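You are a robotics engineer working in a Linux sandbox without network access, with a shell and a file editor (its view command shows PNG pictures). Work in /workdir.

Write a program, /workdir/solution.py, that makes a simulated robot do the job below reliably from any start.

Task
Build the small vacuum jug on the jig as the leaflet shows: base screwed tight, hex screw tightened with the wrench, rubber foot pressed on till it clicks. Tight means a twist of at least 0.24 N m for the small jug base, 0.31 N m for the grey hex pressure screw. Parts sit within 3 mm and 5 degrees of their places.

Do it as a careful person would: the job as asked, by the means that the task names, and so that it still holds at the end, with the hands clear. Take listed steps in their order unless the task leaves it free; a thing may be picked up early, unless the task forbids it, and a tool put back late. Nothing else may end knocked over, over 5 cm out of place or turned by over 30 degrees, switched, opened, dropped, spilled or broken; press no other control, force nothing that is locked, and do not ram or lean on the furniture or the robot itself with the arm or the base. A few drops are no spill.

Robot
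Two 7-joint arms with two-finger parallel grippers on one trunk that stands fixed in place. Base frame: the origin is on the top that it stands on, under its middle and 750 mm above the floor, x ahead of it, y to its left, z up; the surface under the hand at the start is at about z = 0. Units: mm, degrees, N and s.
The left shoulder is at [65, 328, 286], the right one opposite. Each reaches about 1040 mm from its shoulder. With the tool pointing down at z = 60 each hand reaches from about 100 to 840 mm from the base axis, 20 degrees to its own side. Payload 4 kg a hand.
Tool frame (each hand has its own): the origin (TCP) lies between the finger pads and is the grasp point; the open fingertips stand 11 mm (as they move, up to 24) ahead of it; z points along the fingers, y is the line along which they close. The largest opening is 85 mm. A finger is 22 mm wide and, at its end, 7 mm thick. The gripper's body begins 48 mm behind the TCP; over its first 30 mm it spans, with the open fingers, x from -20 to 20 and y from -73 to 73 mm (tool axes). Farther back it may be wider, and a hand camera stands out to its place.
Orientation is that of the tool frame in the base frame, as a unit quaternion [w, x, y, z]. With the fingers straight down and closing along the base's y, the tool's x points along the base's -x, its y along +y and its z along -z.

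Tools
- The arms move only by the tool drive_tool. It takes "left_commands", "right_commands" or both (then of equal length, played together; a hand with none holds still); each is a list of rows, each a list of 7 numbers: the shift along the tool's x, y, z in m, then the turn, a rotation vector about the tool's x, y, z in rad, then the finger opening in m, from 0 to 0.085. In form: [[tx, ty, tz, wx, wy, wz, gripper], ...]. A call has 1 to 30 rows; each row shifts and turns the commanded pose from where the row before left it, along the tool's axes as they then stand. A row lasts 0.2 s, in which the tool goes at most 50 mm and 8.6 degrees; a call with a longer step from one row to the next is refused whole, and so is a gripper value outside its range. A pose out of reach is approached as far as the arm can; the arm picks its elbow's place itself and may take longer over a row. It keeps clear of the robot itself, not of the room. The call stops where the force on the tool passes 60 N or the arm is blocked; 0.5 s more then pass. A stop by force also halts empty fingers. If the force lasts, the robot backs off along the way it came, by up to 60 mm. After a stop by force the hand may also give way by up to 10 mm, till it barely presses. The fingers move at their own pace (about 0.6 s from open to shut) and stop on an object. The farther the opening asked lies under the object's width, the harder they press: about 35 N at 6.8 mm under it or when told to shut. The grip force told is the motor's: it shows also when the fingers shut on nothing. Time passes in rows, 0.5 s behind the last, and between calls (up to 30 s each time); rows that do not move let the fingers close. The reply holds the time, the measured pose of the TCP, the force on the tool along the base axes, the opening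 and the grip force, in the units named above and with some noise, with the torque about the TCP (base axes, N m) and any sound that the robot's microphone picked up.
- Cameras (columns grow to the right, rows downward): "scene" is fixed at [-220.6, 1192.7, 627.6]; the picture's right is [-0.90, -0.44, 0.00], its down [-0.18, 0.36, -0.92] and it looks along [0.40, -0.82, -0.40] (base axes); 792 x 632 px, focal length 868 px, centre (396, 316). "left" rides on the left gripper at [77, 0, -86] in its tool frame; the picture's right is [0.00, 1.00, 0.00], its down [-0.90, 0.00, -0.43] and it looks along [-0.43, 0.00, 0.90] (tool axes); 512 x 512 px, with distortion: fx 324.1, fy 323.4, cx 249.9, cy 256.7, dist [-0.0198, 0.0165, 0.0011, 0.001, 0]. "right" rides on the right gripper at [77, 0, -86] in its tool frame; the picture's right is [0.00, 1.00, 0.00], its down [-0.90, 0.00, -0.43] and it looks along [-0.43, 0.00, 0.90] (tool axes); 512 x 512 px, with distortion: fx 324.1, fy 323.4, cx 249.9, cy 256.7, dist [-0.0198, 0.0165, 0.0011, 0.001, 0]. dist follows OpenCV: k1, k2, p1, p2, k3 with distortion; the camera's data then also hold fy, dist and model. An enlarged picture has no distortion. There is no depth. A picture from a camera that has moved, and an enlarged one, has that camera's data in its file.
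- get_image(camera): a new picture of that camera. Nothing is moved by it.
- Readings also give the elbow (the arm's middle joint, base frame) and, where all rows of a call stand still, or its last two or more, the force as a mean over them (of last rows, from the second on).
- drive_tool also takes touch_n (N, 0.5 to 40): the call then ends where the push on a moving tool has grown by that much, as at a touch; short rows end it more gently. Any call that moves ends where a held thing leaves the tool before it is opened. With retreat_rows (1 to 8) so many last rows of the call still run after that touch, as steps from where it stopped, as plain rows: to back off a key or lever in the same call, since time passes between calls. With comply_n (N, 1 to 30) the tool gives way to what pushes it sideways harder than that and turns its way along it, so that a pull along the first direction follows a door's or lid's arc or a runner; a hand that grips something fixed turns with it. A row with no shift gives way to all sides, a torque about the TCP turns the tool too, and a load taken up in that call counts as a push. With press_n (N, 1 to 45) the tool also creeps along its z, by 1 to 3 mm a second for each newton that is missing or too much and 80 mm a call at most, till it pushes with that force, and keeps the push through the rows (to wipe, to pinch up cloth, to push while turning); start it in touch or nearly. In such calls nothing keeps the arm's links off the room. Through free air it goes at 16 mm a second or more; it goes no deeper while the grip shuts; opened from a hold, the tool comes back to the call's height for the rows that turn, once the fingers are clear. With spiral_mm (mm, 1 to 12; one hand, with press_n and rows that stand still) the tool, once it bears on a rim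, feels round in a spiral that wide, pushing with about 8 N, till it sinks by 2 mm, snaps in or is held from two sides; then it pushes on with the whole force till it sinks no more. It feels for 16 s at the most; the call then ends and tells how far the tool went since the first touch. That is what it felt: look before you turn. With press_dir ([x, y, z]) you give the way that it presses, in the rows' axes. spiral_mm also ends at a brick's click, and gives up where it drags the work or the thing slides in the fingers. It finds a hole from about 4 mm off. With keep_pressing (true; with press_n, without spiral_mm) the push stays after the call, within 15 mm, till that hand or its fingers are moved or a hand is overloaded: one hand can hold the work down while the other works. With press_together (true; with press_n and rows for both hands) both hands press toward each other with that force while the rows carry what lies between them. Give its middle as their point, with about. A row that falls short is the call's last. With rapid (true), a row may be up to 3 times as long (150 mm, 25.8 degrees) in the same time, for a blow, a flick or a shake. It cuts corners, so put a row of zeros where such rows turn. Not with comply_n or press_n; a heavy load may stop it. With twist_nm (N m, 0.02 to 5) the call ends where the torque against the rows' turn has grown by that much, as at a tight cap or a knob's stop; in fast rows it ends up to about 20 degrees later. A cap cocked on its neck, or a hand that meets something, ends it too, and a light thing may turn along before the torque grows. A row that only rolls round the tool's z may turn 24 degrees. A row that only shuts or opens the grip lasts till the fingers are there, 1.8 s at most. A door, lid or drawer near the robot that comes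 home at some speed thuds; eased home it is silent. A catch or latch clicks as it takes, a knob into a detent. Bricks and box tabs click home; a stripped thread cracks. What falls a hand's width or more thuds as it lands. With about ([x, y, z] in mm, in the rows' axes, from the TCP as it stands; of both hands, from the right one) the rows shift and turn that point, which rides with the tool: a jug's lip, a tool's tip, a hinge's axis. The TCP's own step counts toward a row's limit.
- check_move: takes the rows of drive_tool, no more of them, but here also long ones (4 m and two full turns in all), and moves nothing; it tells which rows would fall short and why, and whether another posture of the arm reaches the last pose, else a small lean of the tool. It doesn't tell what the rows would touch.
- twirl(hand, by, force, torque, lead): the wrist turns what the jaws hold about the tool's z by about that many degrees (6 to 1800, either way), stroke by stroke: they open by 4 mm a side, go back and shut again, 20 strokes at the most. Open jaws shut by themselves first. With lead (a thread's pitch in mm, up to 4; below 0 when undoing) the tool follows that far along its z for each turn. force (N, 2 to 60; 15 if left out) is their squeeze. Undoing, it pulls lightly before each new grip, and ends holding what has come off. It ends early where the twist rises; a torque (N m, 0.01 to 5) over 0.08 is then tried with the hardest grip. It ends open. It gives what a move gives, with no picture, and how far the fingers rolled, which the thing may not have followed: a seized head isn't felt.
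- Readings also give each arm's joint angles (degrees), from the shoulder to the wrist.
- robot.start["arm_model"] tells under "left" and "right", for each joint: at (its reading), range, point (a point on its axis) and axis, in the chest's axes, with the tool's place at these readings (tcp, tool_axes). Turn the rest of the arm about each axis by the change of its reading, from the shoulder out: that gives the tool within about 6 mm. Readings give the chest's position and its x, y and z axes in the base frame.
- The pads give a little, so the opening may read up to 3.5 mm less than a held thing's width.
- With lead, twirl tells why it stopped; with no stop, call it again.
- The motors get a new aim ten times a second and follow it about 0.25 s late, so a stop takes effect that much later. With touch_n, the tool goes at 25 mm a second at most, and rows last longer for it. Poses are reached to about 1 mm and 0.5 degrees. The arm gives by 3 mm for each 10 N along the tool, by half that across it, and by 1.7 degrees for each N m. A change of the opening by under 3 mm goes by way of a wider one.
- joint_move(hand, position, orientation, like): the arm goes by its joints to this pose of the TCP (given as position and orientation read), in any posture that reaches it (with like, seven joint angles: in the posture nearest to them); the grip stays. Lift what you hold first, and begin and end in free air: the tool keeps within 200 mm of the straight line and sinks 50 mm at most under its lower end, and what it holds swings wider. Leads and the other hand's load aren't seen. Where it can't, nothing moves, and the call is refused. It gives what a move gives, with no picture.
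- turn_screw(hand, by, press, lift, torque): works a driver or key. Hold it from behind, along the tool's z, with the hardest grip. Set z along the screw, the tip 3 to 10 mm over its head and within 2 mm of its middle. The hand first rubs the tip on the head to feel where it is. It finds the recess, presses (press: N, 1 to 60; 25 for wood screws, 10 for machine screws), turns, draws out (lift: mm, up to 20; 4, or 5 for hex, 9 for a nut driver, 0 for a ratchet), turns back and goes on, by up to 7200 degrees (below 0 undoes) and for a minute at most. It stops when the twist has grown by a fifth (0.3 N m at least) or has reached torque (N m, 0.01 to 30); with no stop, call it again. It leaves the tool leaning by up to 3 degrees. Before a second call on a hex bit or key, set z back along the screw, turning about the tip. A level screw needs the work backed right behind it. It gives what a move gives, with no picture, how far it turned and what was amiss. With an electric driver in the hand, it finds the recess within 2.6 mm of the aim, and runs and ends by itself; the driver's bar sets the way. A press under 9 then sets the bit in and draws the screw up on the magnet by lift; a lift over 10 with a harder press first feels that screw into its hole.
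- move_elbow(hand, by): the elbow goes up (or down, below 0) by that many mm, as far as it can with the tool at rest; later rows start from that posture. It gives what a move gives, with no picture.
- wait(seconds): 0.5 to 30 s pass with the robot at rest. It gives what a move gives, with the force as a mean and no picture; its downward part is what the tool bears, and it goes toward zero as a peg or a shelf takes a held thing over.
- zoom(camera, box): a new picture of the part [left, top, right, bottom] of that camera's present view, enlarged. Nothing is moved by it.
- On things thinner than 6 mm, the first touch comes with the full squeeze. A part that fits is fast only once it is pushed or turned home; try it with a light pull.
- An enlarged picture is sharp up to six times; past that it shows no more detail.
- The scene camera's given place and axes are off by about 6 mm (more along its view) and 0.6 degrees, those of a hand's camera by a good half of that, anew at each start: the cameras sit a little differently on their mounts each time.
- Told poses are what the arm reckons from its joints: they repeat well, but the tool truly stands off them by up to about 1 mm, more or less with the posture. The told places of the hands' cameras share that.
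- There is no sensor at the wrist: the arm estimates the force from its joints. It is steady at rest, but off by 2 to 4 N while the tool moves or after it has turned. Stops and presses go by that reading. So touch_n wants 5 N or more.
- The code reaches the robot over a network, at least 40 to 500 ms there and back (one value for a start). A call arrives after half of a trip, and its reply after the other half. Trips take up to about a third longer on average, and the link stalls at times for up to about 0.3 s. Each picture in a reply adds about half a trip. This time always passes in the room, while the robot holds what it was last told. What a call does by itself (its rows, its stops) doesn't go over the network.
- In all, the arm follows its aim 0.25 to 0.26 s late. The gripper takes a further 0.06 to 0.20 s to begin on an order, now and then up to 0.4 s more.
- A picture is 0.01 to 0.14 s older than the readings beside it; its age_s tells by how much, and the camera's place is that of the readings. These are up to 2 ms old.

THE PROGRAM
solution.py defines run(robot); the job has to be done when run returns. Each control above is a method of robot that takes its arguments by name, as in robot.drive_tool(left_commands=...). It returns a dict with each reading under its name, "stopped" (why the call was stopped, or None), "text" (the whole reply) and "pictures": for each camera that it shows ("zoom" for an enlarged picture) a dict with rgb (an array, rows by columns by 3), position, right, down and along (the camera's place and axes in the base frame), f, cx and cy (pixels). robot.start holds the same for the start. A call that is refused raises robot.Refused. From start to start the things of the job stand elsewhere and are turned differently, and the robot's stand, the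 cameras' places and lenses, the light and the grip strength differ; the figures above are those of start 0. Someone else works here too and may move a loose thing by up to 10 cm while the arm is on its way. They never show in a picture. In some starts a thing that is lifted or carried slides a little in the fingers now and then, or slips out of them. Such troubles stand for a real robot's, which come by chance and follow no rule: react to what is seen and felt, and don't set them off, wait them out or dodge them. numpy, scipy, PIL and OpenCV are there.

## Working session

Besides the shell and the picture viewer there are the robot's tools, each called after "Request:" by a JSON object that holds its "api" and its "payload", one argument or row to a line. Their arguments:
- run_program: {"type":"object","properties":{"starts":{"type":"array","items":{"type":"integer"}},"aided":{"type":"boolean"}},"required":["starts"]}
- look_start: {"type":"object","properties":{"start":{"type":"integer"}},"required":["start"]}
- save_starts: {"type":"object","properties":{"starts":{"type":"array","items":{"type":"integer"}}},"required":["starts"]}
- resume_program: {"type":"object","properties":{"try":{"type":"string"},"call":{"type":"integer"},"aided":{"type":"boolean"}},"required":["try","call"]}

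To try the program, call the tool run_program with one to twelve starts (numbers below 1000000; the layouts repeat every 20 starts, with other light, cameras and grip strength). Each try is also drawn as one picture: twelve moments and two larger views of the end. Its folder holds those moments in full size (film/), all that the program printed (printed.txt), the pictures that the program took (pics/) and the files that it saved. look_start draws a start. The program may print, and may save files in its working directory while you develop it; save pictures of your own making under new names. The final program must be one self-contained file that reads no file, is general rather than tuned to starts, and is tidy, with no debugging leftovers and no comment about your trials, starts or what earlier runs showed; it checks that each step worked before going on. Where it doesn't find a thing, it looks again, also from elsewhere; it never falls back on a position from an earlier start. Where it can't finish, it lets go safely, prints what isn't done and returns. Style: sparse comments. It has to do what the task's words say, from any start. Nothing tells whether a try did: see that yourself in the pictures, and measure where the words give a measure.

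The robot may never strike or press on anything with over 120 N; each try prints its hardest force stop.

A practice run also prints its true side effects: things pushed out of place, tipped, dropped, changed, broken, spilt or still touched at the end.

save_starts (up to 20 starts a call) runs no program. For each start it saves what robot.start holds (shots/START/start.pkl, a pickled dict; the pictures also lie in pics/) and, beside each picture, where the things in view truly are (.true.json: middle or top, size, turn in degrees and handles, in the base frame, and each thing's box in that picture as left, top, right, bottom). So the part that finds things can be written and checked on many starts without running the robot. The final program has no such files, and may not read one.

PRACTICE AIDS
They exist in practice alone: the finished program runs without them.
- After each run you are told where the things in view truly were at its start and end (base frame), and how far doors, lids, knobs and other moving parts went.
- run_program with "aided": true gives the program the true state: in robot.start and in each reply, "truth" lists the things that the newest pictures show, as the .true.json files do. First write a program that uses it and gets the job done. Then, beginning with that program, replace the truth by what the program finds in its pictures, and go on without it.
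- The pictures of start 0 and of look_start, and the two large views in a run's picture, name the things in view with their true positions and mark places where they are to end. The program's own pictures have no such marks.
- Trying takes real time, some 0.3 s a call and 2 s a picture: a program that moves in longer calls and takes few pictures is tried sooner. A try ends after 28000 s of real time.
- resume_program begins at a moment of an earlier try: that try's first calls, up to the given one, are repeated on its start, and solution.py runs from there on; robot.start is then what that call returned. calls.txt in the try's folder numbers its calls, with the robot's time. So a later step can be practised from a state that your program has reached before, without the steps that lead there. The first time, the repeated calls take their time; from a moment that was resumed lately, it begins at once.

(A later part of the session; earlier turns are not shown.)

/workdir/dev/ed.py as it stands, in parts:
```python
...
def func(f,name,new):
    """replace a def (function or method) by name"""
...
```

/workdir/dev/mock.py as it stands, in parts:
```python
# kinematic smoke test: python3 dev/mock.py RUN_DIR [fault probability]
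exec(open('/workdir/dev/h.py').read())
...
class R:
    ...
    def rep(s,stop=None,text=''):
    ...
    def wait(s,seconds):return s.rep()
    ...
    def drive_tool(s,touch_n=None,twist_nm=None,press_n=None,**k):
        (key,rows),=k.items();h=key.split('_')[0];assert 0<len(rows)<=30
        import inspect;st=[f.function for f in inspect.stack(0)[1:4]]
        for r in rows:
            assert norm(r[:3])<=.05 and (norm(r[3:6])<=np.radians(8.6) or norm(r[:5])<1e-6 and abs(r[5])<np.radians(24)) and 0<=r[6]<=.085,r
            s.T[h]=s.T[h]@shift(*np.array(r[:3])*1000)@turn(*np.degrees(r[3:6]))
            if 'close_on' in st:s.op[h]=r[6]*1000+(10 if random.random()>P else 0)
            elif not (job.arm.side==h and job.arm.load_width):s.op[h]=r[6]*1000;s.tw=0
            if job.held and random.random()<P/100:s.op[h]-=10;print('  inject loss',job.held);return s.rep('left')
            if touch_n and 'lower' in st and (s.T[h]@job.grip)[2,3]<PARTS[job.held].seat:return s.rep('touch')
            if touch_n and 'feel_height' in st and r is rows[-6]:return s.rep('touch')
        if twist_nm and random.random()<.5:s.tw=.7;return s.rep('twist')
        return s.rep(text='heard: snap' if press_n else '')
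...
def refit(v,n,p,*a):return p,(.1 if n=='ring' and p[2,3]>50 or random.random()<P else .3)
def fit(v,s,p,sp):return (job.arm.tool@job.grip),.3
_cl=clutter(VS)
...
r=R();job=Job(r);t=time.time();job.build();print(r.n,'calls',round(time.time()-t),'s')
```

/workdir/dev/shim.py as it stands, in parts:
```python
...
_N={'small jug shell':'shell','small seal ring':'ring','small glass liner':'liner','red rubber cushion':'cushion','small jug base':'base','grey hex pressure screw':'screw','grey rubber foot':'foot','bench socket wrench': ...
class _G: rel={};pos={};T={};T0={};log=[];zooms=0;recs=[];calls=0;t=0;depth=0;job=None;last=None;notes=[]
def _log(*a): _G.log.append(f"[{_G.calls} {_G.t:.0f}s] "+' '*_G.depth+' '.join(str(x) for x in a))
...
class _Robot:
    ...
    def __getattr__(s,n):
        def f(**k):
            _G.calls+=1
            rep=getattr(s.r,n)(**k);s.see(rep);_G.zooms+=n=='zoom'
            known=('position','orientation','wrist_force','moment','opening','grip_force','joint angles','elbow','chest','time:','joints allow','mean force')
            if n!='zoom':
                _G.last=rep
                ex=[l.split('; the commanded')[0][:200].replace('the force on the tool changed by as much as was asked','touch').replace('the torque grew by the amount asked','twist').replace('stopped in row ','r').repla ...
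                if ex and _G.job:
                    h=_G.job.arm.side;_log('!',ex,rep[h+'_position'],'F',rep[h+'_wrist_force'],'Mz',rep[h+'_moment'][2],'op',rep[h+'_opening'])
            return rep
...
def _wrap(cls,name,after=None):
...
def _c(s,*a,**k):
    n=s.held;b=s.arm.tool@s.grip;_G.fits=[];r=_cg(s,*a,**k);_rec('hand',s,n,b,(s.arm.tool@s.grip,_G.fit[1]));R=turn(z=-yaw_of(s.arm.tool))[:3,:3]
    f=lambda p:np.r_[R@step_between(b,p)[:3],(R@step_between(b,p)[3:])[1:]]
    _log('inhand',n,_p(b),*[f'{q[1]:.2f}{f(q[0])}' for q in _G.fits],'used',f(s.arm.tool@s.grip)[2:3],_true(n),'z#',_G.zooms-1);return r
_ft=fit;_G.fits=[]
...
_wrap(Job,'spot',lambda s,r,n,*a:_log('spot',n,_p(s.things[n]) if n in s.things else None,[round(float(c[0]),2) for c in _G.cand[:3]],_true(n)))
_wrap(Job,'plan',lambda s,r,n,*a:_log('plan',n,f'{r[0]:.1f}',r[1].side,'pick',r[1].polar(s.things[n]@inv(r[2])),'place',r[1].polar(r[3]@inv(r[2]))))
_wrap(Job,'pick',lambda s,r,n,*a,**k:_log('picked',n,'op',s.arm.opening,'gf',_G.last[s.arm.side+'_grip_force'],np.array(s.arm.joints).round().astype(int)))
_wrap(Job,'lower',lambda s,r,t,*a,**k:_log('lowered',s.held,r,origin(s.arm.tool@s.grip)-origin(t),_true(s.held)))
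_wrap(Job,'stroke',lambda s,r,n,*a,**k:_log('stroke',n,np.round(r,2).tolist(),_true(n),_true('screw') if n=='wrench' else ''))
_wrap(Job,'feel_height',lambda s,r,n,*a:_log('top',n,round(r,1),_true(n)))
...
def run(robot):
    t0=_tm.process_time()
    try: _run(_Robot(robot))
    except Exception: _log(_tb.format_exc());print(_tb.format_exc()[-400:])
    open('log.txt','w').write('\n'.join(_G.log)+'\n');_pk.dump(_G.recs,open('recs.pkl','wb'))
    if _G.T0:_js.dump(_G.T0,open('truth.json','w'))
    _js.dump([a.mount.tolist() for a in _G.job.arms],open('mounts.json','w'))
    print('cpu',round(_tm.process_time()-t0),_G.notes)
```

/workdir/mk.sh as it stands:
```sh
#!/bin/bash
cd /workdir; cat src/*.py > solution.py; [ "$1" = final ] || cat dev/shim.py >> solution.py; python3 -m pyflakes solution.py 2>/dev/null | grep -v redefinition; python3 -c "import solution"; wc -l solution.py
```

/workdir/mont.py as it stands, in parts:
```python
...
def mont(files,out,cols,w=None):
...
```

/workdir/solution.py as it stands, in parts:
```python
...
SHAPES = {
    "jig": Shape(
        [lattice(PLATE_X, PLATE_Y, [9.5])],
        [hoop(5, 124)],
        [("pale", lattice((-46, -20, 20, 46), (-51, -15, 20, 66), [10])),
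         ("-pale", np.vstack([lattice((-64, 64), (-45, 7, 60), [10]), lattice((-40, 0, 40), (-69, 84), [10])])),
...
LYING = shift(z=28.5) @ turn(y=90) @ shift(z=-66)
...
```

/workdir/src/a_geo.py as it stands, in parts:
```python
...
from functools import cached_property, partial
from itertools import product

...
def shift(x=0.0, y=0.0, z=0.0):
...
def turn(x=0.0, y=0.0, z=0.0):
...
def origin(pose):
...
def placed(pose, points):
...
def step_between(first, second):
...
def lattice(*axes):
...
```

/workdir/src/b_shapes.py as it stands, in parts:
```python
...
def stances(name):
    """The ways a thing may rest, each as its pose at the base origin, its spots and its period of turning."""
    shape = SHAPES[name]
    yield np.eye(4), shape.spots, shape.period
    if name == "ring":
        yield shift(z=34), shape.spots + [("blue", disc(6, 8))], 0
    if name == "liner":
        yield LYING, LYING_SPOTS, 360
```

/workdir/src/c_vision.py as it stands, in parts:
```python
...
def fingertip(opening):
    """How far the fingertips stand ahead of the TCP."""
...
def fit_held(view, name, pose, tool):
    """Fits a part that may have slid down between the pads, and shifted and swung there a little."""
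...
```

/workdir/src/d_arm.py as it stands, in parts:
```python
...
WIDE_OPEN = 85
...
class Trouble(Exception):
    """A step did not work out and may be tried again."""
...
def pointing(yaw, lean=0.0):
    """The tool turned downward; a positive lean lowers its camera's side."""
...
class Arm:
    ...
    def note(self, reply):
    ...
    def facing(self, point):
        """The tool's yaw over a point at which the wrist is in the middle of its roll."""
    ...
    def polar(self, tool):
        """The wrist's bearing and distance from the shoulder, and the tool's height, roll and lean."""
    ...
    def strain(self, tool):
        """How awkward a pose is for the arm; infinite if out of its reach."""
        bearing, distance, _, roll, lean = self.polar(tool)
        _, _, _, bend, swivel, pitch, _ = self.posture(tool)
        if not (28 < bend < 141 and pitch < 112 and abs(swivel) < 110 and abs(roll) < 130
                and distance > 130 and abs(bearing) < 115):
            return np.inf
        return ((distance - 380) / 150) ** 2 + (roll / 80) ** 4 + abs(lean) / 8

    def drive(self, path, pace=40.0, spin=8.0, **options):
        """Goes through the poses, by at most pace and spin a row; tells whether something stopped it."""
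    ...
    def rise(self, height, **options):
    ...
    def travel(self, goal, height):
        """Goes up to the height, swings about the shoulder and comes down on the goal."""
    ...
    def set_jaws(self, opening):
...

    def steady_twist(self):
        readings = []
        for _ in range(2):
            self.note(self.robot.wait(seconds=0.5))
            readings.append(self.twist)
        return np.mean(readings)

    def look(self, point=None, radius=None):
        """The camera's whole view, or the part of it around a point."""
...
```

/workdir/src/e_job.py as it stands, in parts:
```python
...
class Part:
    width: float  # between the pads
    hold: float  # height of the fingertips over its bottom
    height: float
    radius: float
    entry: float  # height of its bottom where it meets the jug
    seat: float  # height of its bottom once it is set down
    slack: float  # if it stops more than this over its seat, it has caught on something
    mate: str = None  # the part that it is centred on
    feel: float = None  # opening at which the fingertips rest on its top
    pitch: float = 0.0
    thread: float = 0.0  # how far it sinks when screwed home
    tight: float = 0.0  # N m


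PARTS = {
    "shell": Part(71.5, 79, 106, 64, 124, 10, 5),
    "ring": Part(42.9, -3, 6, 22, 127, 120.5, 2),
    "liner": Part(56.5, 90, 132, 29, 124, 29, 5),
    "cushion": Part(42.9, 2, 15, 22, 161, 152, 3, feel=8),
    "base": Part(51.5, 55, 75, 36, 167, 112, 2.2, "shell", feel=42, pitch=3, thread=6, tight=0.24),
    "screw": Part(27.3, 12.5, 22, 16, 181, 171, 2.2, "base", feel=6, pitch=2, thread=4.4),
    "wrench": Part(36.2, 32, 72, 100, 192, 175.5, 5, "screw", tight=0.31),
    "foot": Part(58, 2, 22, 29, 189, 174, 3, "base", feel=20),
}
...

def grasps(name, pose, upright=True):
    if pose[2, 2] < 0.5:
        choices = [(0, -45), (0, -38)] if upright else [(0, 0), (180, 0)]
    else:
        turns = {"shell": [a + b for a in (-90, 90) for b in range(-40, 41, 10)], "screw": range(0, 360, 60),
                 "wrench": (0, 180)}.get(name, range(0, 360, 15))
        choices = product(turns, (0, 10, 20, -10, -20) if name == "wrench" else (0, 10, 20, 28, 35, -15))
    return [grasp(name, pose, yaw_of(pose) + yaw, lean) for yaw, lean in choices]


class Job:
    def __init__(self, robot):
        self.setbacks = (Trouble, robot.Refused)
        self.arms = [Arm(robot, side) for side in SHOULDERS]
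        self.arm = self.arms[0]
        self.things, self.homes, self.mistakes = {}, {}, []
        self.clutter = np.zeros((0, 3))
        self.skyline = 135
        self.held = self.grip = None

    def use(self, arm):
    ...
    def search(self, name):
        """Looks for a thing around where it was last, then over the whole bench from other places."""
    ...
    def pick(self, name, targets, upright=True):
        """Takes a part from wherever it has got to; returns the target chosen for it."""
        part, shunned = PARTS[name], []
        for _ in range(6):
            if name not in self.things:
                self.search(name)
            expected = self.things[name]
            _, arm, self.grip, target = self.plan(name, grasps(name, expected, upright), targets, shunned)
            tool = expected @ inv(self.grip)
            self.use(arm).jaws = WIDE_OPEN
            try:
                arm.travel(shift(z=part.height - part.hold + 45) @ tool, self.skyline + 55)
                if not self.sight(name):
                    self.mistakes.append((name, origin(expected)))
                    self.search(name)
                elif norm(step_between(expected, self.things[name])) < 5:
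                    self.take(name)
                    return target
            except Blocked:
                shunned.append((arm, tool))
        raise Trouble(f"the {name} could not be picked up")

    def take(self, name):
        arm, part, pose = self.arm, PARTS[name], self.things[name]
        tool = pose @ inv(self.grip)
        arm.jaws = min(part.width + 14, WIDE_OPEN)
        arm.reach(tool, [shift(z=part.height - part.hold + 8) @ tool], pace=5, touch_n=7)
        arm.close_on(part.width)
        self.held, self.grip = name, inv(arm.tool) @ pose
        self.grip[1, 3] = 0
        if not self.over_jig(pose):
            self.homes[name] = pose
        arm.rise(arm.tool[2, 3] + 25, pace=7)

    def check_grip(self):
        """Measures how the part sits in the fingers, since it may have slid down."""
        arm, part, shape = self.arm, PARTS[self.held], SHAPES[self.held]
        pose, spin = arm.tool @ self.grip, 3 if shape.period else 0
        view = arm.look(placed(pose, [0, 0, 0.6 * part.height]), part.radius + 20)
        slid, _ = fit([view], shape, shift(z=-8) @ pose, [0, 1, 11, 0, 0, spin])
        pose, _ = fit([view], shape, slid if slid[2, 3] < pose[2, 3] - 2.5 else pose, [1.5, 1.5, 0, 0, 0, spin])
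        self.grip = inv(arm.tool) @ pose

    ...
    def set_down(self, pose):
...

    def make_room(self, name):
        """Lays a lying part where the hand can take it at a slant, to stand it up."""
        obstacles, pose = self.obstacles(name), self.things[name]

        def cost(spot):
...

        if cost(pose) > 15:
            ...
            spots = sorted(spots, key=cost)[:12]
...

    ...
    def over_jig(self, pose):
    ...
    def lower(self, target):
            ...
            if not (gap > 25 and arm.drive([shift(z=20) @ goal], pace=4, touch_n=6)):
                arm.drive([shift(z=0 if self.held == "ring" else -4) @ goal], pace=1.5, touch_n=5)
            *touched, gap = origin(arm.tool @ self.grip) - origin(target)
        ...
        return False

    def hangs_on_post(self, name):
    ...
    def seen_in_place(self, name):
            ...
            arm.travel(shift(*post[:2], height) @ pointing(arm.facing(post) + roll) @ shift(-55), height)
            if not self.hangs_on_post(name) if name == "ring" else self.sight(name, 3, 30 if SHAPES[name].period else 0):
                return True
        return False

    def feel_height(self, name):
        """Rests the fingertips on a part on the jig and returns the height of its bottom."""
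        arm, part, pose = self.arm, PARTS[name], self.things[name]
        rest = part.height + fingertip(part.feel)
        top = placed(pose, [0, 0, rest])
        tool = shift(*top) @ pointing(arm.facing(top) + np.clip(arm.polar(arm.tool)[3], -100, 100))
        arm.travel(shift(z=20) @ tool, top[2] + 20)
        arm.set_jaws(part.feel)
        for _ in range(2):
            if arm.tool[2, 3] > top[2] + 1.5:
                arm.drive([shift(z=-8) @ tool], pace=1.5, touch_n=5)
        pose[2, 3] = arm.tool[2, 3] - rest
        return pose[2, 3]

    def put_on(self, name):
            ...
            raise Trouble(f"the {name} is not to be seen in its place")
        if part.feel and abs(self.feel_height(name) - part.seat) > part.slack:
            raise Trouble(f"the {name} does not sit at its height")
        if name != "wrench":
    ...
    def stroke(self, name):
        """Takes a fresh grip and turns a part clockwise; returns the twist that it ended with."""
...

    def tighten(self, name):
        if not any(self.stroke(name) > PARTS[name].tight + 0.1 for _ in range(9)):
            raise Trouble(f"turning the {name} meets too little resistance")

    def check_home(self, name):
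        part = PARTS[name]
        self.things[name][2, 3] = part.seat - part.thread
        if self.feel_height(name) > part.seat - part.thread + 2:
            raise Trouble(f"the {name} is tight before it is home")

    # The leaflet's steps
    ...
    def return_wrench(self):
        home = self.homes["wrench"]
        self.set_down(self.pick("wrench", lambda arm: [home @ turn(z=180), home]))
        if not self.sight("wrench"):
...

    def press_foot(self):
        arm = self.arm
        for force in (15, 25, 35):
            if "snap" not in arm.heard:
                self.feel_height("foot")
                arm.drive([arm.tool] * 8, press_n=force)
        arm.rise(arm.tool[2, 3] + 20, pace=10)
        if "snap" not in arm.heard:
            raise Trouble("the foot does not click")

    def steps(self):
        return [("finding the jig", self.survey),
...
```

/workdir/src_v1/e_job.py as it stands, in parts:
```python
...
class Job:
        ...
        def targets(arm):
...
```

```bash
cd /workdir && python3 - <<'E'
import sys;sys.path.insert(0,'dev');from ed import *
sub('J',"    feel: float = None  # opening at which the fingertips rest on its top\n","    feel: tuple = None  # opening and height at which the fingertips can rest on it\n")
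sub('J','124, 29, 5),','124, 29, 5, feel=(22, 125)),')
sub('J','feel=8)','feel=(8, 15.5))');sub('J','feel=42,','feel=(42, 75.5),');sub('J','feel=6,','feel=(6, 22.5),');sub('J','feel=20)','feel=(20, 22.2))')
sub('J','Part(36.2, 32, 72, 100,','Part(36.2, 32, 72, 35,')
sub('J','''def grasps(name, pose, upright=True):
    if pose[2, 2] < 0.5:
        choices = [(0, -45), (0, -38)] if upright else [(0, 0), (180, 0)]''','''def grasps(name, pose):
    if pose[2, 2] < 0.5:
        choices = [(0, -45), (0, -38), (0, 0), (180, 0)]''')
sub('A',"and distance > 130 and abs(bearing) < 115):","and distance > 130 and abs(bearing) < 115 and tool[2, 2] < -0.55):")
func('J','sight','''
    def sight(self, name, reach=6, doubt=0, least=0.17):
        """Measures a thing from close by; tells whether it is still where it was thought to be."""
        part, pose = PARTS[name], self.things[name]
        view = self.arm.look(placed(pose, [0, 0, 0.65 * part.height]), max(part.radius, 0.5 * part.height) + 15)
        pose, score = refit([view], name, pose, reach, doubt)
        if score > least:
            self.things[name] = pose
        return score > least
''')
func('J','plan','''
    def plan(self, name, pose, targets, obstacles, limit=np.inf):
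        """The cost, arm, grip (the part's pose in the tool) and target that are easiest together."""
        picks = []
        for arm, tool in product(self.arms, grasps(name, pose)):
            failures = sum(arm is other and norm(step_between(tool, tried)) < 25 for other, tried in self.blocked)
            picks.append((self.cost(arm, name, pose, tool, obstacles) + 20 * failures, arm, tool))
        best = limit, None, None, None
        for cost, arm, tool in sorted(picks, key=lambda pick: pick[0]):
            for target in targets(arm) if cost < best[0] else []:
                total = cost + self.cost(arm, name, target, target @ inv(pose) @ tool, obstacles)
                if total < best[0]:
                    best = total, arm, inv(tool) @ pose, target
        return best
''')
func('J','pick','''
    def pick(self, name, targets):
        """Takes a part from wherever it has got to; returns the target chosen for it."""
        part = PARTS[name]
        for _ in range(8):
            if name not in self.things:
                self.search(name)
            pose, obstacles = self.things[name], self.obstacles(name)
            cost, *choice = self.plan(name, pose, targets, obstacles)
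            detour = self.stopover(name, targets, obstacles, cost - 15) if cost > 25 else None
            arm, self.grip, target = detour or choice
            if arm is None:
                del self.things[name]
                self.mistakes.append((name, origin(pose)))
                raise Trouble(f"the {name} is out of reach")
            tool = pose @ inv(self.grip)
            self.use(arm).jaws = WIDE_OPEN
            try:
                arm.travel(shift(z=part.height - part.hold + 45) @ tool, self.skyline + 55)
                if not self.sight(name):
                    self.mistakes.append((name, origin(pose)))
                    self.search(name)
                elif norm(step_between(pose, self.things[name])) < 6:
                    self.take(name)
            except Blocked:
                self.blocked.append((arm, tool))
                self.mistakes.append((name, origin(pose)))
                if not self.over_jig(pose):
                    self.search(name)
            if self.held and not detour:
                return target
            if self.held:
                self.set_down(target)
        raise Trouble(f"the {name} could not be picked up")

    def stopover(self, name, targets, obstacles, limit):
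        """Plans to move a part to a free spot first, where it can be taken with a better grip."""
        pose = self.things[name]
        if self.plan(name, pose, lambda arm: [pose], obstacles)[0] > 2 * limit:
            return None
        rest = LYING if pose[2, 2] < 0.5 else np.eye(4)
        places = lattice(range(200, 530, 40), range(-520, 600, 40))
        room = np.array([norm(obstacles[:, :2] - place, axis=1).min() for place in places])
        spots = [shift(*place) @ turn(z=yaw) @ rest for place in places[room > (125 if name == "wrench" else 85)]
                 for yaw in range(0, 360, 30)]
        spots.sort(key=lambda spot: norm(origin(spot) - origin(pose)))
        handy = list(islice((spot for spot in spots if self.plan(name, spot, targets, obstacles, 18)[1]), 24))
        _, *choice = self.plan(name, pose, lambda arm: handy, obstacles, limit)
        return choice if choice[0] else None
''')
func('J','make_room','')
sub('G',"from itertools import product","from itertools import islice, product")
sub('J',"self.things, self.homes, self.mistakes = {}, {}, []","self.things, self.homes, self.mistakes, self.blocked = {}, {}, [], []")
sub('J','''        if not self.over_jig(pose):
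            self.homes[name] = pose
''','''        if not self.over_jig(pose) and not (name == "wrench" and name in self.homes):
            self.homes[name] = pose
''')
func('J','check_grip','''
    def check_grip(self):
        arm, part = self.arm, PARTS[self.held]
        pose = arm.tool @ self.grip
        view = arm.look(placed(pose, [0, 0, 0.65 * part.height]), max(part.radius + 20, 0.45 * part.height))
        self.grip = inv(arm.tool) @ fit_held(view, self.held, pose, arm.tool)[0]
''')
sub('J','''        for _ in range(2):
            self.arm.drive([shift(z=-3) @ pose @ inv(self.grip)], pace=2.5, touch_n=5)''','''        for pace in (2.5, 1):
            self.arm.drive([shift(z=-12) @ pose @ inv(self.grip)], pace=pace, touch_n=5)''')
sub('J','shift(z=0 if self.held == "ring" else -4)','shift(z=0 if self.held == "ring" else -12)')
sub('J','''        if name not in self.things:
            self.search(name)
        if self.things[name][2, 2] < 0.5:
            self.make_room(name)
''','')
sub('J','''            if not self.hangs_on_post(name) if name == "ring" else self.sight(name, 3, 30 if SHAPES[name].period else 0):
                return True''','''            if name == "ring":
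                return not self.hangs_on_post(name)
            if self.sight(name, 3, 30 if SHAPES[name].period else 0, least=0.12):
                return True''')
func('J','feel_height','''
    def feel_height(self, name):
        """Rests the fingertips on a part on the jig and returns the height of its bottom."""
        arm, pose = self.arm, self.things[name]
        opening, rest = PARTS[name].feel
        top = placed(pose, [0, 0, rest + fingertip(opening)])
        tool = shift(*top) @ pointing(arm.facing(top) + np.clip(arm.polar(arm.tool)[3], -100, 100))
        arm.travel(shift(z=25) @ tool, max(top[2] + 25, self.skyline + 45))
        arm.set_jaws(opening)
        for _ in range(2):
            if arm.tool[2, 3] > top[2] + 1.5:
                arm.drive([shift(z=-9) @ tool], pace=1.5, touch_n=5)
        return pose[2, 3] + arm.tool[2, 3] - top[2]
''')
sub('J','''        if part.feel and abs(self.feel_height(name) - part.seat) > part.slack:
            raise''','''        if part.feel:
            self.things[name][2, 3] = self.feel_height(name)
        if abs(self.things[name][2, 3] - part.seat) > part.slack:
            raise''')
func('J','tighten','''
    def tighten(self, name):
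        """Turns till two strokes have ended with enough twist, as a single reading may be too high."""
        firm = 0
        for _ in range(12):
            firm += self.stroke(name) > PARTS[name].tight + 0.07
            if firm == 2:
                return
        raise Trouble(f"turning the {name} meets too little resistance")
''')
sub('J','lambda arm: [home @ turn(z=180), home]','lambda arm: [home]')
func('J','press_foot','''
    def press_foot(self):
        arm = self.arm
        for force in (20, 35):
            self.feel_height("foot")
            arm.drive([arm.tool] * 8, press_n=force)
            arm.rise(arm.tool[2, 3] + 25, pace=10)
            if "snap" in arm.heard:
                return
        raise Trouble("the foot does not click")
''')
sub('H',"_wrap(Job,'plan',lambda s,r,n,*a:_log('plan',n,f'{r[0]:.1f}',r[1].side,'pick',r[1].polar(s.things[n]@inv(r[2])),'place',r[1].polar(r[3]@inv(r[2]))))","_wrap(Job,'plan',lambda s,r,n,p,*a:p is s.things[n] and (_log('plan',n,f'{r[0]:.1f}',r[1].side,'pick',r[1].polar(s.things[n]@inv(r[2])),'place',r[1].polar(r[3]@inv(r[2]))) if r[1] else _log('plan',n,None)))\n_wrap(Job,'stopover',lambda s,r,n,*a:r and _G.notes.append('stopover '+n))\n_wrap(Job,'free_hand',lambda s,r:_log('freed'))")
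sub('H',"*[f'{q[1]:.2f}{f(q[0])}' for q in _G.fits],'used',f(s.arm.tool@s.grip)[2:3]","[int(100*q[1]) for q in _G.fits],'used',f(s.arm.tool@s.grip)")
sub('H',"(s.arm.tool@s.grip,_G.fit[1])","(s.arm.tool@s.grip,max(q[1] for q in _G.fits))")
sub('H',"            if n!='zoom':\n","            if n=='wait':_G.tw.append(rep[_G.job.arm.side+'_moment'][2])\n            if n!='zoom':\n")
sub('H',"class _G: ","class _G: tw=[];strokes=[];pecks={};")
sub('H',"_log('stroke',n,np.round(r,2).tolist(),","_G.strokes.append(n[0]+str(int(100*r))) or _log('stroke',n,np.round(r,2).tolist(),_G.tw[-6:],")
sub('H',"print('cpu',round(_tm.process_time()-t0),_G.notes)","print('cpu',round(_tm.process_time()-t0),_G.notes,*_G.strokes)")
func('A','steady_twist','''
    def steady_twist(self):
        readings = []
        for _ in range(3):
            self.note(self.robot.wait(seconds=1.0))
            readings.append(self.twist)
        return np.mean(readings)
''')
sub('dev/mock.py',"def fit(v,s,p,sp):","def fit_held(v,s,p,sp):")
sub('dev/mock.py',"rows[-6]","rows[-7]")
E
python3 dev/mock.py runs/017_start20 && for i in 1 2 3; do python3 dev/mock.py runs/017_start17 0.1 $i; done && ./mk.sh
```

```text
cal [ 1.26  3.5  -4.02 -0.07 -0.03 -0.1 ]
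The jug is built.
299 calls 6 s
cal [ 0.31 -1.59  2.87 -0.06  0.15  0.02]
Trying again: the fingers did not close on the part.
Trying again: the fingers did not close on the part.
Trying again: the fingers did not close on the part.
  inject loss wrench
Trying again: a part slipped out of the fingers.
The jug is built.
375 calls 4 s
cal [ 0.31 -1.59  2.87 -0.06  0.15  0.02]
The jug is built.
356 calls 4 s
cal [ 0.31 -1.59  2.87 -0.06  0.15  0.02]
Trying again: the fingers did not close on the part.
The jug is built.
383 calls 5 s
1182 solution.py
```

Request:
{"api": "run_program", "payload": {
  "starts": [26,27,28,30,31,32,38,39],
  "aided": true
}}

```text
start 26: the program ran to its end; ended at 979 s after 451 calls; force stops 0; side effects: none; picture: runs/022_start26/film.png
truly, at the start (base frame, mm): small jug shell middle [382.0, 119.0, 53.0], turned 134.0 degrees; small seal ring middle [385.0, 286.0, 37.0], turned -90.0 degrees; small glass liner middle [139.0, 192.0, 66.0], turned 174.0 degrees; red rubber cushion middle [207.0, 82.0, 7.0], turned -155.0 degrees; small jug base middle [321.0, -310.0, 38.0], turned -109.0 degrees; grey hex pressure screw middle [318.0, -204.0, 11.0], turned -98.0 degrees; grey rubber foot middle [274.0, -429.0, 11.0], turned -151.0 degrees; leaflet middle [596.0, 43.0, 133.0], turned -95.0 degrees; bench socket wrench middle [442.0, -311.0, 36.0], turned -108.0 degrees; box of rubber feet middle [645.0, -520.0, 35.0], turned -94.0 degrees
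truly, at the end (base frame, mm): small jug shell middle [324.0, -48.0, 63.0], turned -92.0 degrees; small jug base middle [324.0, -60.0, 144.0], turned -68.0 degrees; grey rubber foot middle [324.0, -60.0, 185.0], turned -111.0 degrees; bench socket wrench middle [444.0, -308.0, 36.0], turned -108.0 degrees
The jug is built.
cpu 43 ['slide shell [-2  0 -2  2]', 'slide shell [ 3 -1  0  0]'] b9 b-2 b42 b77 s0 w10 w11 w5 w16 w30 w34 w74 w48

start 27: the program ran to its end; ended at 899 s after 475 calls; force stops 0; side effects: none; picture: runs/022_start27/film.png
truly, at the start (base frame, mm): small jug shell middle [343.0, 201.0, 53.0], turned 121.0 degrees; small seal ring middle [385.0, 386.0, 37.0], turned -90.0 degrees; small glass liner middle [444.0, 71.0, 66.0], turned 47.0 degrees; small jug base middle [234.0, -144.0, 38.0], turned -139.0 degrees; grey hex pressure screw middle [243.0, -4.0, 11.0], turned -93.0 degrees; grey rubber foot middle [242.0, -286.0, 11.0], turned -64.0 degrees; bench socket wrench middle [408.0, -245.0, 36.0], turned -79.0 degrees; leaflet middle [615.0, 47.0, 133.0], turned -90.0 degrees
truly, at the end (base frame, mm): small jug shell middle [324.0, 52.0, 63.0], turned -92.0 degrees; small seal ring middle [325.0, 41.0, 26.0], turned -149.0 degrees; small glass liner middle [325.0, 40.0, 95.0], turned 22.0 degrees; small jug base middle [324.0, 40.0, 144.0], turned -121.0 degrees; grey hex pressure screw middle [324.0, 40.0, 178.0], turned -65.0 degrees; grey rubber foot middle [324.0, 40.0, 185.0], turned -44.0 degrees; bench socket wrench middle [407.0, -245.0, 36.0], turned -79.0 degrees
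The jug is built.
cpu 40 [] b5 b15 b32 b44 s-1 w2 w7 w3 w13 w24 w33 w52 w29 w58

start 28: the program ran to its end; ended at 762 s after 405 calls; force stops 0; side effects: none; picture: runs/022_start28/film.png
truly, at the start (base frame, mm): small jug shell middle [495.0, 329.0, 53.0], turned -63.0 degrees; small seal ring middle [385.0, 286.0, 37.0], turned -90.0 degrees; small glass liner middle [122.0, 234.0, 66.0], turned 30.0 degrees; red rubber cushion middle [293.0, 106.0, 7.0], turned -144.0 degrees; small jug base middle [432.0, -67.0, 38.0], turned 121.0 degrees; grey hex pressure screw middle [291.0, -339.0, 11.0], turned -25.0 degrees; grey rubber foot middle [299.0, -487.0, 11.0], turned 104.0 degrees; bench socket wrench middle [446.0, -321.0, 36.0], turned -96.0 degrees; leaflet middle [594.0, 1.0, 133.0], turned -90.0 degrees
truly, at the end (base frame, mm): small jug shell middle [325.0, -48.0, 63.0], turned -92.0 degrees; small seal ring middle [325.0, -60.0, 26.0], turned -131.0 degrees; red rubber cushion middle [325.0, -59.0, 159.0], turned -169.0 degrees; small jug base middle [324.0, -60.0, 144.0], turned 138.0 degrees; grey rubber foot middle [324.0, -60.0, 185.0], turned -176.0 degrees; bench socket wrench middle [446.0, -319.0, 36.0], turned -96.0 degrees
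The jug is built.
cpu 36 [] b0 b9 b75 b67 s3 w0 w-2 w9 w42 w56

start 30: the program ran to its end; ended at 827 s after 445 calls; force stops 0; side effects: none; picture: runs/022_start30/film.png
truly, at the start (base frame, mm): small jug shell middle [446.0, 32.0, 53.0], turned -120.0 degrees; small seal ring middle [385.0, 286.0, 37.0], turned -90.0 degrees; small glass liner middle [498.0, 289.0, 66.0], turned 91.0 degrees; red rubber cushion middle [221.0, 108.0, 7.0], turned -96.0 degrees; small jug base middle [448.0, -120.0, 38.0], turned 149.0 degrees; grey hex pressure screw middle [276.0, -446.0, 11.0], turned 68.0 degrees; grey rubber foot middle [186.0, -337.0, 11.0], turned -72.0 degrees; bench socket wrench middle [357.0, -342.0, 36.0], turned -87.0 degrees; leaflet middle [619.0, -60.0, 133.0], turned -90.0 degrees; box of rubber feet middle [645.0, -520.0, 35.0], turned -94.0 degrees
truly, at the end (base frame, mm): small jug shell middle [324.0, -48.0, 63.0], turned -92.0 degrees; small seal ring middle [324.0, -60.0, 26.0], turned -90.0 degrees; small glass liner middle [325.0, -60.0, 95.0], turned 29.0 degrees; red rubber cushion middle [325.0, -61.0, 159.0], turned -126.0 degrees; small jug base middle [324.0, -60.0, 144.0], turned 166.0 degrees; grey rubber foot middle [324.0, -60.0, 185.0], turned -12.0 degrees; bench socket wrench middle [359.0, -342.0, 36.0], turned -87.0 degrees
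The jug is built.
cpu 39 ['slide wrench [ 2  1 -1  0]'] b1 b1 b40 b71 s-3 w6 w13 w12 w19 w23 w63 w39

start 31: the program ran to its end; ended at 641 s after 329 calls; force stops 0; side effects: none; picture: runs/022_start31/film.png
truly, at the start (base frame, mm): small jug shell middle [100.0, 107.0, 53.0], turned -12.0 degrees; small seal ring middle [385.0, 286.0, 37.0], turned -90.0 degrees; small glass liner middle [456.0, 404.0, 66.0], turned -34.0 degrees; red rubber cushion middle [361.0, 104.0, 7.0], turned -105.0 degrees; small jug base middle [155.0, -143.0, 38.0], turned 47.0 degrees; grey hex pressure screw middle [194.0, -386.0, 11.0], turned -156.0 degrees; grey rubber foot middle [411.0, -124.0, 11.0], turned 169.0 degrees; leaflet middle [586.0, -41.0, 133.0], turned -84.0 degrees; bench socket wrench middle [398.0, -306.0, 36.0], turned -100.0 degrees
truly, at the end (base frame, mm): small jug shell middle [324.0, -48.0, 63.0], turned -92.0 degrees; small seal ring middle [325.0, -59.0, 26.0], turned -146.0 degrees; small glass liner middle [324.0, -60.0, 95.0], turned -116.0 degrees; red rubber cushion middle [324.0, -60.0, 160.0], turned -124.0 degrees; small jug base middle [324.0, -60.0, 144.0], turned 67.0 degrees; grey hex pressure screw middle [324.0, -60.0, 181.0], turned 166.0 degrees; grey rubber foot middle [411.0, -124.0, 11.0], turned 169.0 degrees; bench socket wrench middle [278.0, -308.0, 32.0], turned -83.0 degrees
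Trying again: a part slipped out of the fingers.
Trying again: a part slipped out of the fingers.
Stopped: the wrench is nowhere to be seen. Not done: wrench on the screw, screw tightened, wrench put back, screw checked, foot on the base, foot pressed home.
cpu 43 ['slide liner [0 0 3 1]', 'slide wrench [  1   2 214   3]', 'slide wrench [-30  -4   4  -3]', 'search wrench', 'slide wrench [  -6 -110  222  150]'] b6 b5 b48 b86 s4

start 32: the program ran to its end; ended at 851 s after 413 calls; force stops 0; side effects: none; picture: runs/022_start32/film.png
truly, at the start (base frame, mm): small seal ring middle [385.0, 286.0, 37.0], turned -90.0 degrees; small glass liner middle [259.0, 386.0, 66.0], turned -67.0 degrees; red rubber cushion middle [375.0, 71.0, 7.0], turned -90.0 degrees; small jug base middle [208.0, -164.0, 38.0], turned 158.0 degrees; grey hex pressure screw middle [431.0, -87.0, 11.0], turned -21.0 degrees; grey rubber foot middle [185.0, -360.0, 11.0], turned 117.0 degrees; bench socket wrench middle [401.0, -297.0, 36.0], turned -69.0 degrees; leaflet middle [595.0, -34.0, 133.0], turned -90.0 degrees
truly, at the end (base frame, mm): small jug shell middle [324.0, -48.0, 63.0], turned -92.0 degrees; small seal ring middle [325.0, -60.0, 26.0], turned -152.0 degrees; small glass liner middle [324.0, -60.0, 95.0], turned 176.0 degrees; red rubber cushion middle [324.0, -60.0, 159.0], turned -110.0 degrees; small jug base middle [324.0, -60.0, 144.0], turned 176.0 degrees; grey hex pressure screw middle [324.0, -60.0, 178.0], turned -108.0 degrees; grey rubber foot middle [324.0, -60.0, 185.0], turned -158.0 degrees; bench socket wrench middle [400.0, -295.0, 36.0], turned -69.0 degrees
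Trying again: a part slipped out of the fingers.
The jug is built.
cpu 43 ['slide liner [ 31   7 158   1]', 'search liner'] b4 b-1 b39 b83 s7 w-2 w6 w10 w41 w56

start 38: the program ran to its end; ended at 872 s after 410 calls; force stops 0; side effects: none; picture: runs/022_start38/film.png
truly, at the start (base frame, mm): small jug shell middle [321.0, 221.0, 53.0], turned -140.0 degrees; small seal ring middle [285.0, 486.0, 37.0], turned -90.0 degrees; small glass liner middle [187.0, 286.0, 66.0], turned -157.0 degrees; red rubber cushion middle [74.0, 158.0, 7.0], turned 126.0 degrees; small jug base middle [118.0, 4.0, 38.0], turned 171.0 degrees; grey hex pressure screw middle [19.0, -84.0, 11.0], turned -160.0 degrees; grey rubber foot middle [321.0, -328.0, 11.0], turned -28.0 degrees; bench socket wrench middle [354.0, -123.0, 36.0], turned -72.0 degrees; leaflet middle [519.0, 140.0, 133.0], turned -90.0 degrees
truly, at the end (base frame, mm): small jug shell middle [224.0, 152.0, 63.0], turned -92.0 degrees; small seal ring middle [224.0, 140.0, 26.0], turned -148.0 degrees; red rubber cushion middle [224.0, 140.0, 160.0], turned 123.0 degrees; small jug base middle [224.0, 140.0, 144.0], turned -153.0 degrees; grey hex pressure screw middle [-74.0, -67.0, 11.0], turned -161.0 degrees; grey rubber foot middle [321.0, -328.0, 11.0], turned -28.0 degrees; box of cushions middle [555.0, 610.0, 30.0], turned -85.0 degrees; box of rubber feet middle [545.0, -320.0, 35.0], turned -94.0 degrees
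Trying again: the screw is nowhere to be seen.
Trying again: the screw is nowhere to be seen.
Trying again: the screw is nowhere to be seen.
Stopped: the screw is nowhere to be seen. Not done: screw in the base, screw started, wrench on the screw, screw tightened, wrench put back, screw checked, foot on the base, foot pressed home.
cpu 50 ['moved screw 22', 'moved screw 72'] b0 b-3 b87 b37

start 39: the program ran to its end; ended at 814 s after 423 calls; force stops 0; side effects: none; picture: runs/022_start39/film.png
truly, at the start (base frame, mm): small jug shell middle [339.0, 152.0, 53.0], turned 105.0 degrees; small seal ring middle [335.0, 336.0, 37.0], turned -90.0 degrees; red rubber cushion middle [249.0, 407.0, 7.0], turned -111.0 degrees; small jug base middle [122.0, 76.0, 38.0], turned 174.0 degrees; grey hex pressure screw middle [368.0, -34.0, 11.0], turned 175.0 degrees; grey rubber foot middle [254.0, -246.0, 11.0], turned 117.0 degrees; leaflet middle [559.0, -48.0, 133.0], turned -93.0 degrees; bench socket wrench middle [384.0, -253.0, 36.0], turned -98.0 degrees
truly, at the end (base frame, mm): small jug shell middle [274.0, 1.0, 63.0], turned -92.0 degrees; small seal ring middle [275.0, -11.0, 26.0], turned -161.0 degrees; red rubber cushion middle [274.0, -11.0, 159.0], turned 104.0 degrees; small jug base middle [274.0, -10.0, 144.0], turned 153.0 degrees; grey hex pressure screw middle [274.0, -10.0, 178.0], turned 152.0 degrees; grey rubber foot middle [274.0, -11.0, 185.0], turned 137.0 degrees; bench socket wrench middle [383.0, -253.0, 36.0], turned -98.0 degrees; box of rubber feet middle [595.0, -470.0, 35.0], turned -94.0 degrees
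The jug is built.
cpu 42 [] b3 b0 b37 b45 s-8 w1 w12 w0 w12 w42 w38
```

```bash
cd /workdir; grep -n 'plan wrench' -A32 runs/022_start31/log.txt | cut -d- -f2- | cut -c1-230 | head -42; echo; grep 'plan liner' -A14 runs/022_start32/log.txt | cut -c1-230 | head -22; echo; grep -E 'screw' runs/022_start38/log.txt | cut -c1-200 | head -12
```

```text
72:[252 504s]  plan wrench 0.9 right pick [  4.1 339.4  54.4  76.3   0.0] place [ 45.6 379.6 229.9   0.2   0.0]
[256 514s]  sight wrench True 0.24 [ 398.7 -304.0    0.0] y80.3 d [ 0.1  1.8  0.0 -0.0] Twre[398, -306, 36] y-100 t0 z0 z# 37
[259 520s] picked wrench op 35.9 gf 38.0 [  1  26  -4 124   4  30  72]
[260 522s]  SLIDE wrench [  1.2   2.0 214.5   3.0] tool [ 398.5 -304.8  274.4]
[260 522s]  ! ['heard: thud'] [398.5, -304.8, 274.4] F [0.8, -1.3, -2.6] Mz -0.15 op 35.9
[261 523s]   SLIDE wrench [-29.7  -3.8   3.9  -3.0] tool [ 397.1 -280.6  272.2]
[261 523s]   ! ['r4: the held thing left the tool'] [397.1, -280.6, 272.2] F [-0.2, -0.1, -0.7] Mz -0.15 op 26.0
[261 523s]  EXC drive  Lost('a part slipped out of the fingers')
[261 523s] EXC reach  Lost('a part slipped out of the fingers')
[269 534s]   spot wrench [ 386.4 -308.5    0.0] y86.1 [0.2, 0.1, 0.1] Twre[387, -309, 36] y-94 t0 z0
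[269 534s] freed
83:[269 534s]  plan wrench 1.2 right pick [  3.8 327.1  54.4  82.3   0.0] place [ 45.6 379.6 229.9   0.2   0.0]
[271 538s]  sight wrench True 0.24 [ 386.9 -307.6    0.0] y86.0 d [ 0.5  0.9  0.0 -0.0] Twre[387, -309, 36] y-94 t0 z0 z# 41
[274 545s] picked wrench op 35.9 gf 38.2 [ -1  26  -6 126   6  28  76]
[275 547s]  SLIDE wrench [  -6.2 -109.9  222.2  150.0] tool [ 386.7 -306.9  273.2]
[275 547s]  ! ['r5: the held thing left the tool'] [386.7, -306.9, 273.2] F [-0.2, 1.3, -0.2] Mz -0.1 op 26.0
[275 547s] EXC drive  Lost('a part slipped out of the fingers')
[283 558s]   spot wrench None [0.09, 0.06, 0.06] Twre[278, -308, 32] y-83 t150 z-10
[303 593s]   spot wrench None [0.07, 0.05, 0.05] Twre[278, -308, 32] y-83 t150 z-10
[328 635s]   spot wrench None [0.05, 0.04, 0.02] Twre[278, -308, 32] y-83 t150 z-10
[328 635s]  EXC search ('wrench',) Trouble('the wrench is nowhere to be seen')
[328 635s] EXC free_hand  Trouble('the wrench is nowhere to be seen')
[328 635s] freed

[88 217s]  plan liner 4.0 left pick [ 15.5 261.1 111.2  -0.5  10.0] place [-60.6 508.4 140.2 -44.2  10.0]
[91 223s]  sight liner True 0.32 [258.0 385.8   0.0] y0.0 d [-0.1  0.2  0.0  0.0] Tlin[259, 386, 66] y-67 t0 z0 z# 22
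[94 231s] picked liner op 56.4 gf 35.4 [-18  12  -3 134   2  45  -1]
[95 233s]  SLIDE liner [ 31.2   7.2 157.5   1.0] tool [259.6 386.9 271.3]
[95 233s]  ! ['r4: the held thing left the tool'] [259.6, 386.9, 271.3] F [0.0, 0.3, 0.3] Mz 0.08 op 46.4
[95 233s] EXC drive  Lost('a part slipped out of the fingers')
[103 243s]   spot liner [262.5 380.5   0.0] y0.0 [0.17, 0.02, 0.02] Tlin[264, 381, 66] y-61 t0 z0
[103 243s] freed
[103 243s]  plan liner 3.9 left pick [ 14.2 263.9 111.2   0.8  10.0] place [-60.6 508.4 140.2 -44.2  10.0]
[105 248s]  sight liner True 0.30 [262.7 380.7   0.0] y0.0 d [0.3 0.2 0.0 0.0] Tlin[264, 381, 66] y-61 t0 z0 z# 26
[108 255s] picked liner op 55.6 gf 33.5 [-17  12  -3 133   1  45  -2]
[111 262s] inhand liner [324.6 -59.1 153.8] y-119.8 [23, 24, 11, 11, 11] used [-1.1 -0.0 -0.0  0.1 -0.0] Tlin[324, -60, 220] y179 t0 z154 z# 27
[115 274s]   ! ['r18: touch'] [324.0, -60.7, 139.8] F [-0.1, -1.0, -0.5] Mz -0.01 op 55.6
[115 274s] lowered liner True [ 0.5 -0.6 -0.3] Tlin[324, -60, 95] y179 t0 z29
[120 281s] sight liner True 0.24 [323.8 -59.8  29.0] y-119.8 d [ 0.1 -0.4  0.0  0.0] Tlin[324, -60, 95] y179 t0 z29 z# 28
[123 289s]   ! ['r20: touch'] [324.1, -60.9, 177.5] F [0.3, 0.7, 0.0] Mz 0.07 op 21.6
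[123 289s] top liner 29.1 Tlin[324, -60, 95] y179 t0 z29
[123 289s]  plan cushion 0.4 left pick [-39.6 405.9  23.8  -5.4   0.0] place [-55.9 470.3 175.8  -8.9   0.0]
[126 294s]  sight cushion True 0.42 [373.7  71.3   0.0] y0.0 d [ 0.9 -0.2  0.0  0.0] Tcus[375, 71, 7] y-90 t0 z0 z# 29
[129 300s] picked cushion op 42.8 gf 31.5 [ 26  37 -18 113  21  33 -14]
[132 304s] inhand cushion [324.5 -60.0 191.5] y-19.8 [35, 40, 28, 12, 4] used [-1.4  0.1 -0.0 -0.0 -0.0] Tcus[325, -61, 199] y-106 t0 z191 z# 30
[136 312s]   ! ['r17: touch'] [323.3, -58.8, 175.7] F [0.1, -1.8, 0.3] Mz -0.06 op 42.8

[46 116s] spot screw [ 17.9 -84.7   0.0] y16.8 [0.44, 0.1, 0.09] Tscr[19, -84, 11] y-160 t0 z0
[223 494s]  plan screw 0.8 left pick [-95.8 416.9  35.8  -7.4   0.0] place [-49.2 251.6 206.8   9.2   0.0]
[230 520s]    MOVED screw [-22.0   4.0   0.0] Tscr[-3, -80, 11] y-160 t0 z0 tool [ 72.9 -79.1 250.2]
[231 521s]    MOVED screw [-71.0  13.0   0.0] Tscr[-74, -67, 11] y-161 t0 z0 tool [ 16.5 -83.7  89.9]
[232 521s]  sight screw False 0.01 [ 18.8 -79.5   0.0] y25.6 d [0.8 5.3 0.0 8.8] Tscr[-74, -67, 11] y-161 t0 z0 z# 32
[239 531s]   spot screw None [0.06, 0.05, 0.03] Tscr[-74, -67, 11] y-161 t0 z0
[257 564s]   spot screw None [0.09, 0.09, 0.08] Tscr[-74, -67, 11] y-161 t0 z0
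[281 610s]   spot screw None [0.08, 0.08, 0.08] Tscr[-74, -67, 11] y-161 t0 z0
[281 610s]  EXC search ('screw',) Trouble('the screw is nowhere to be seen')
[281 610s] EXC pick ('screw',) Trouble('the screw is nowhere to be seen')
[300 649s]   spot screw None [0.09, 0.08, 0.07] Tscr[-74, -67, 11] y-161 t0 z0
[324 696s]   spot screw None [0.08, 0.08, 0.07] Tscr[-74, -67, 11] y-161 t0 z0
```

View /workdir/runs/022_start31/film.png

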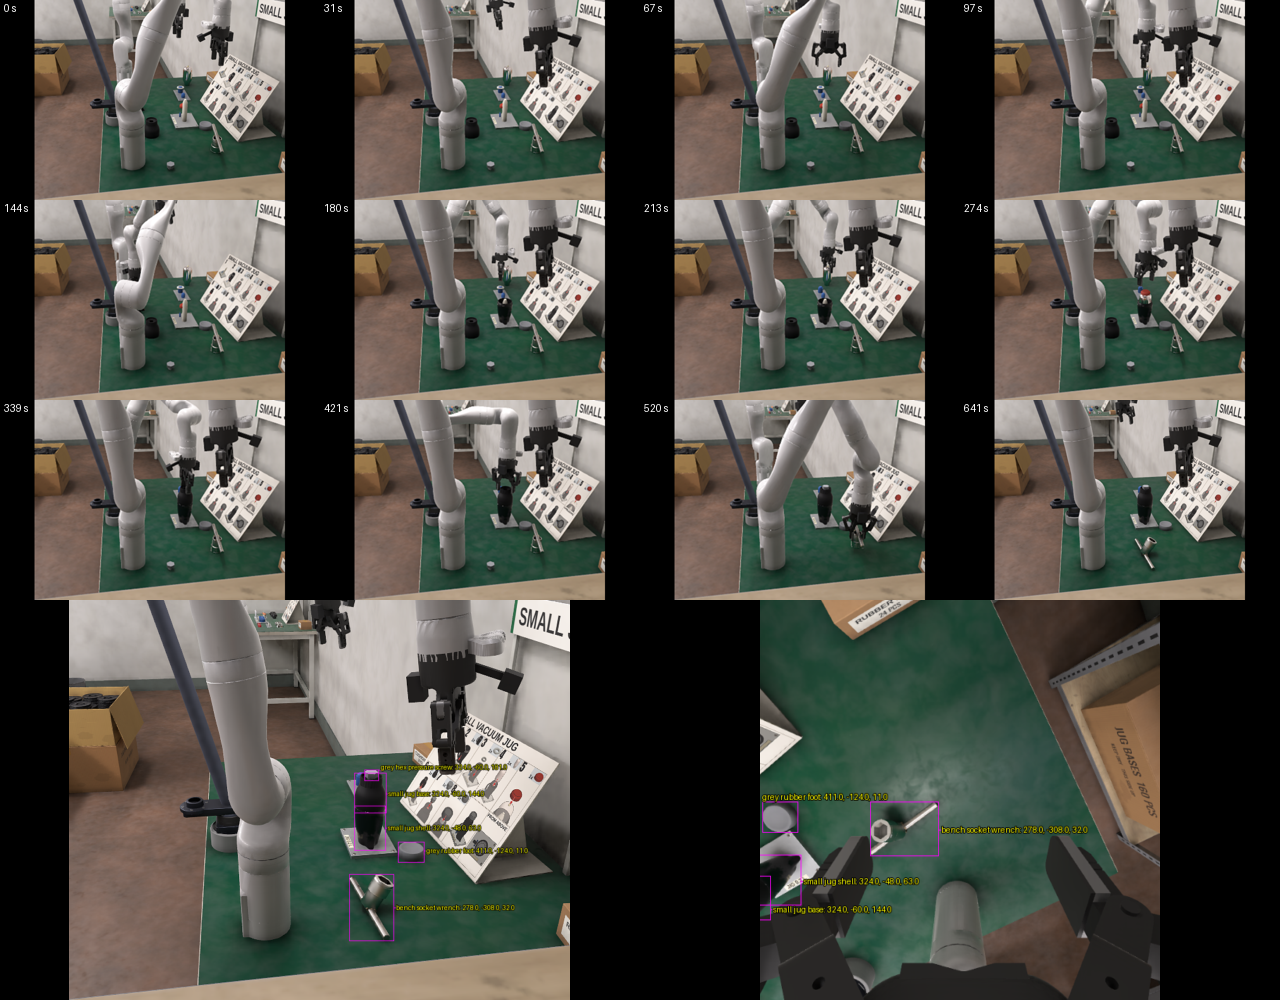

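```bash
cd /workdir
cp solution.py dev/sol_022.py; python3 - <<'E'
exec(open('/workdir/dev/h.py').read())
fs=sorted(glob.glob('runs/022_start38/pics/*zoom.png'),key=lambda f:int(os.path.basename(f).split('_')[0]))
fs2=sorted(glob.glob('runs/022_start31/pics/*zoom.png'),key=lambda f:int(os.path.basename(f).split('_')[0]))
mont(fs[33:37]+[fs[44]]+fs2[42:45],'v/a.png',4,450)
E
```

```text
(no output)
```

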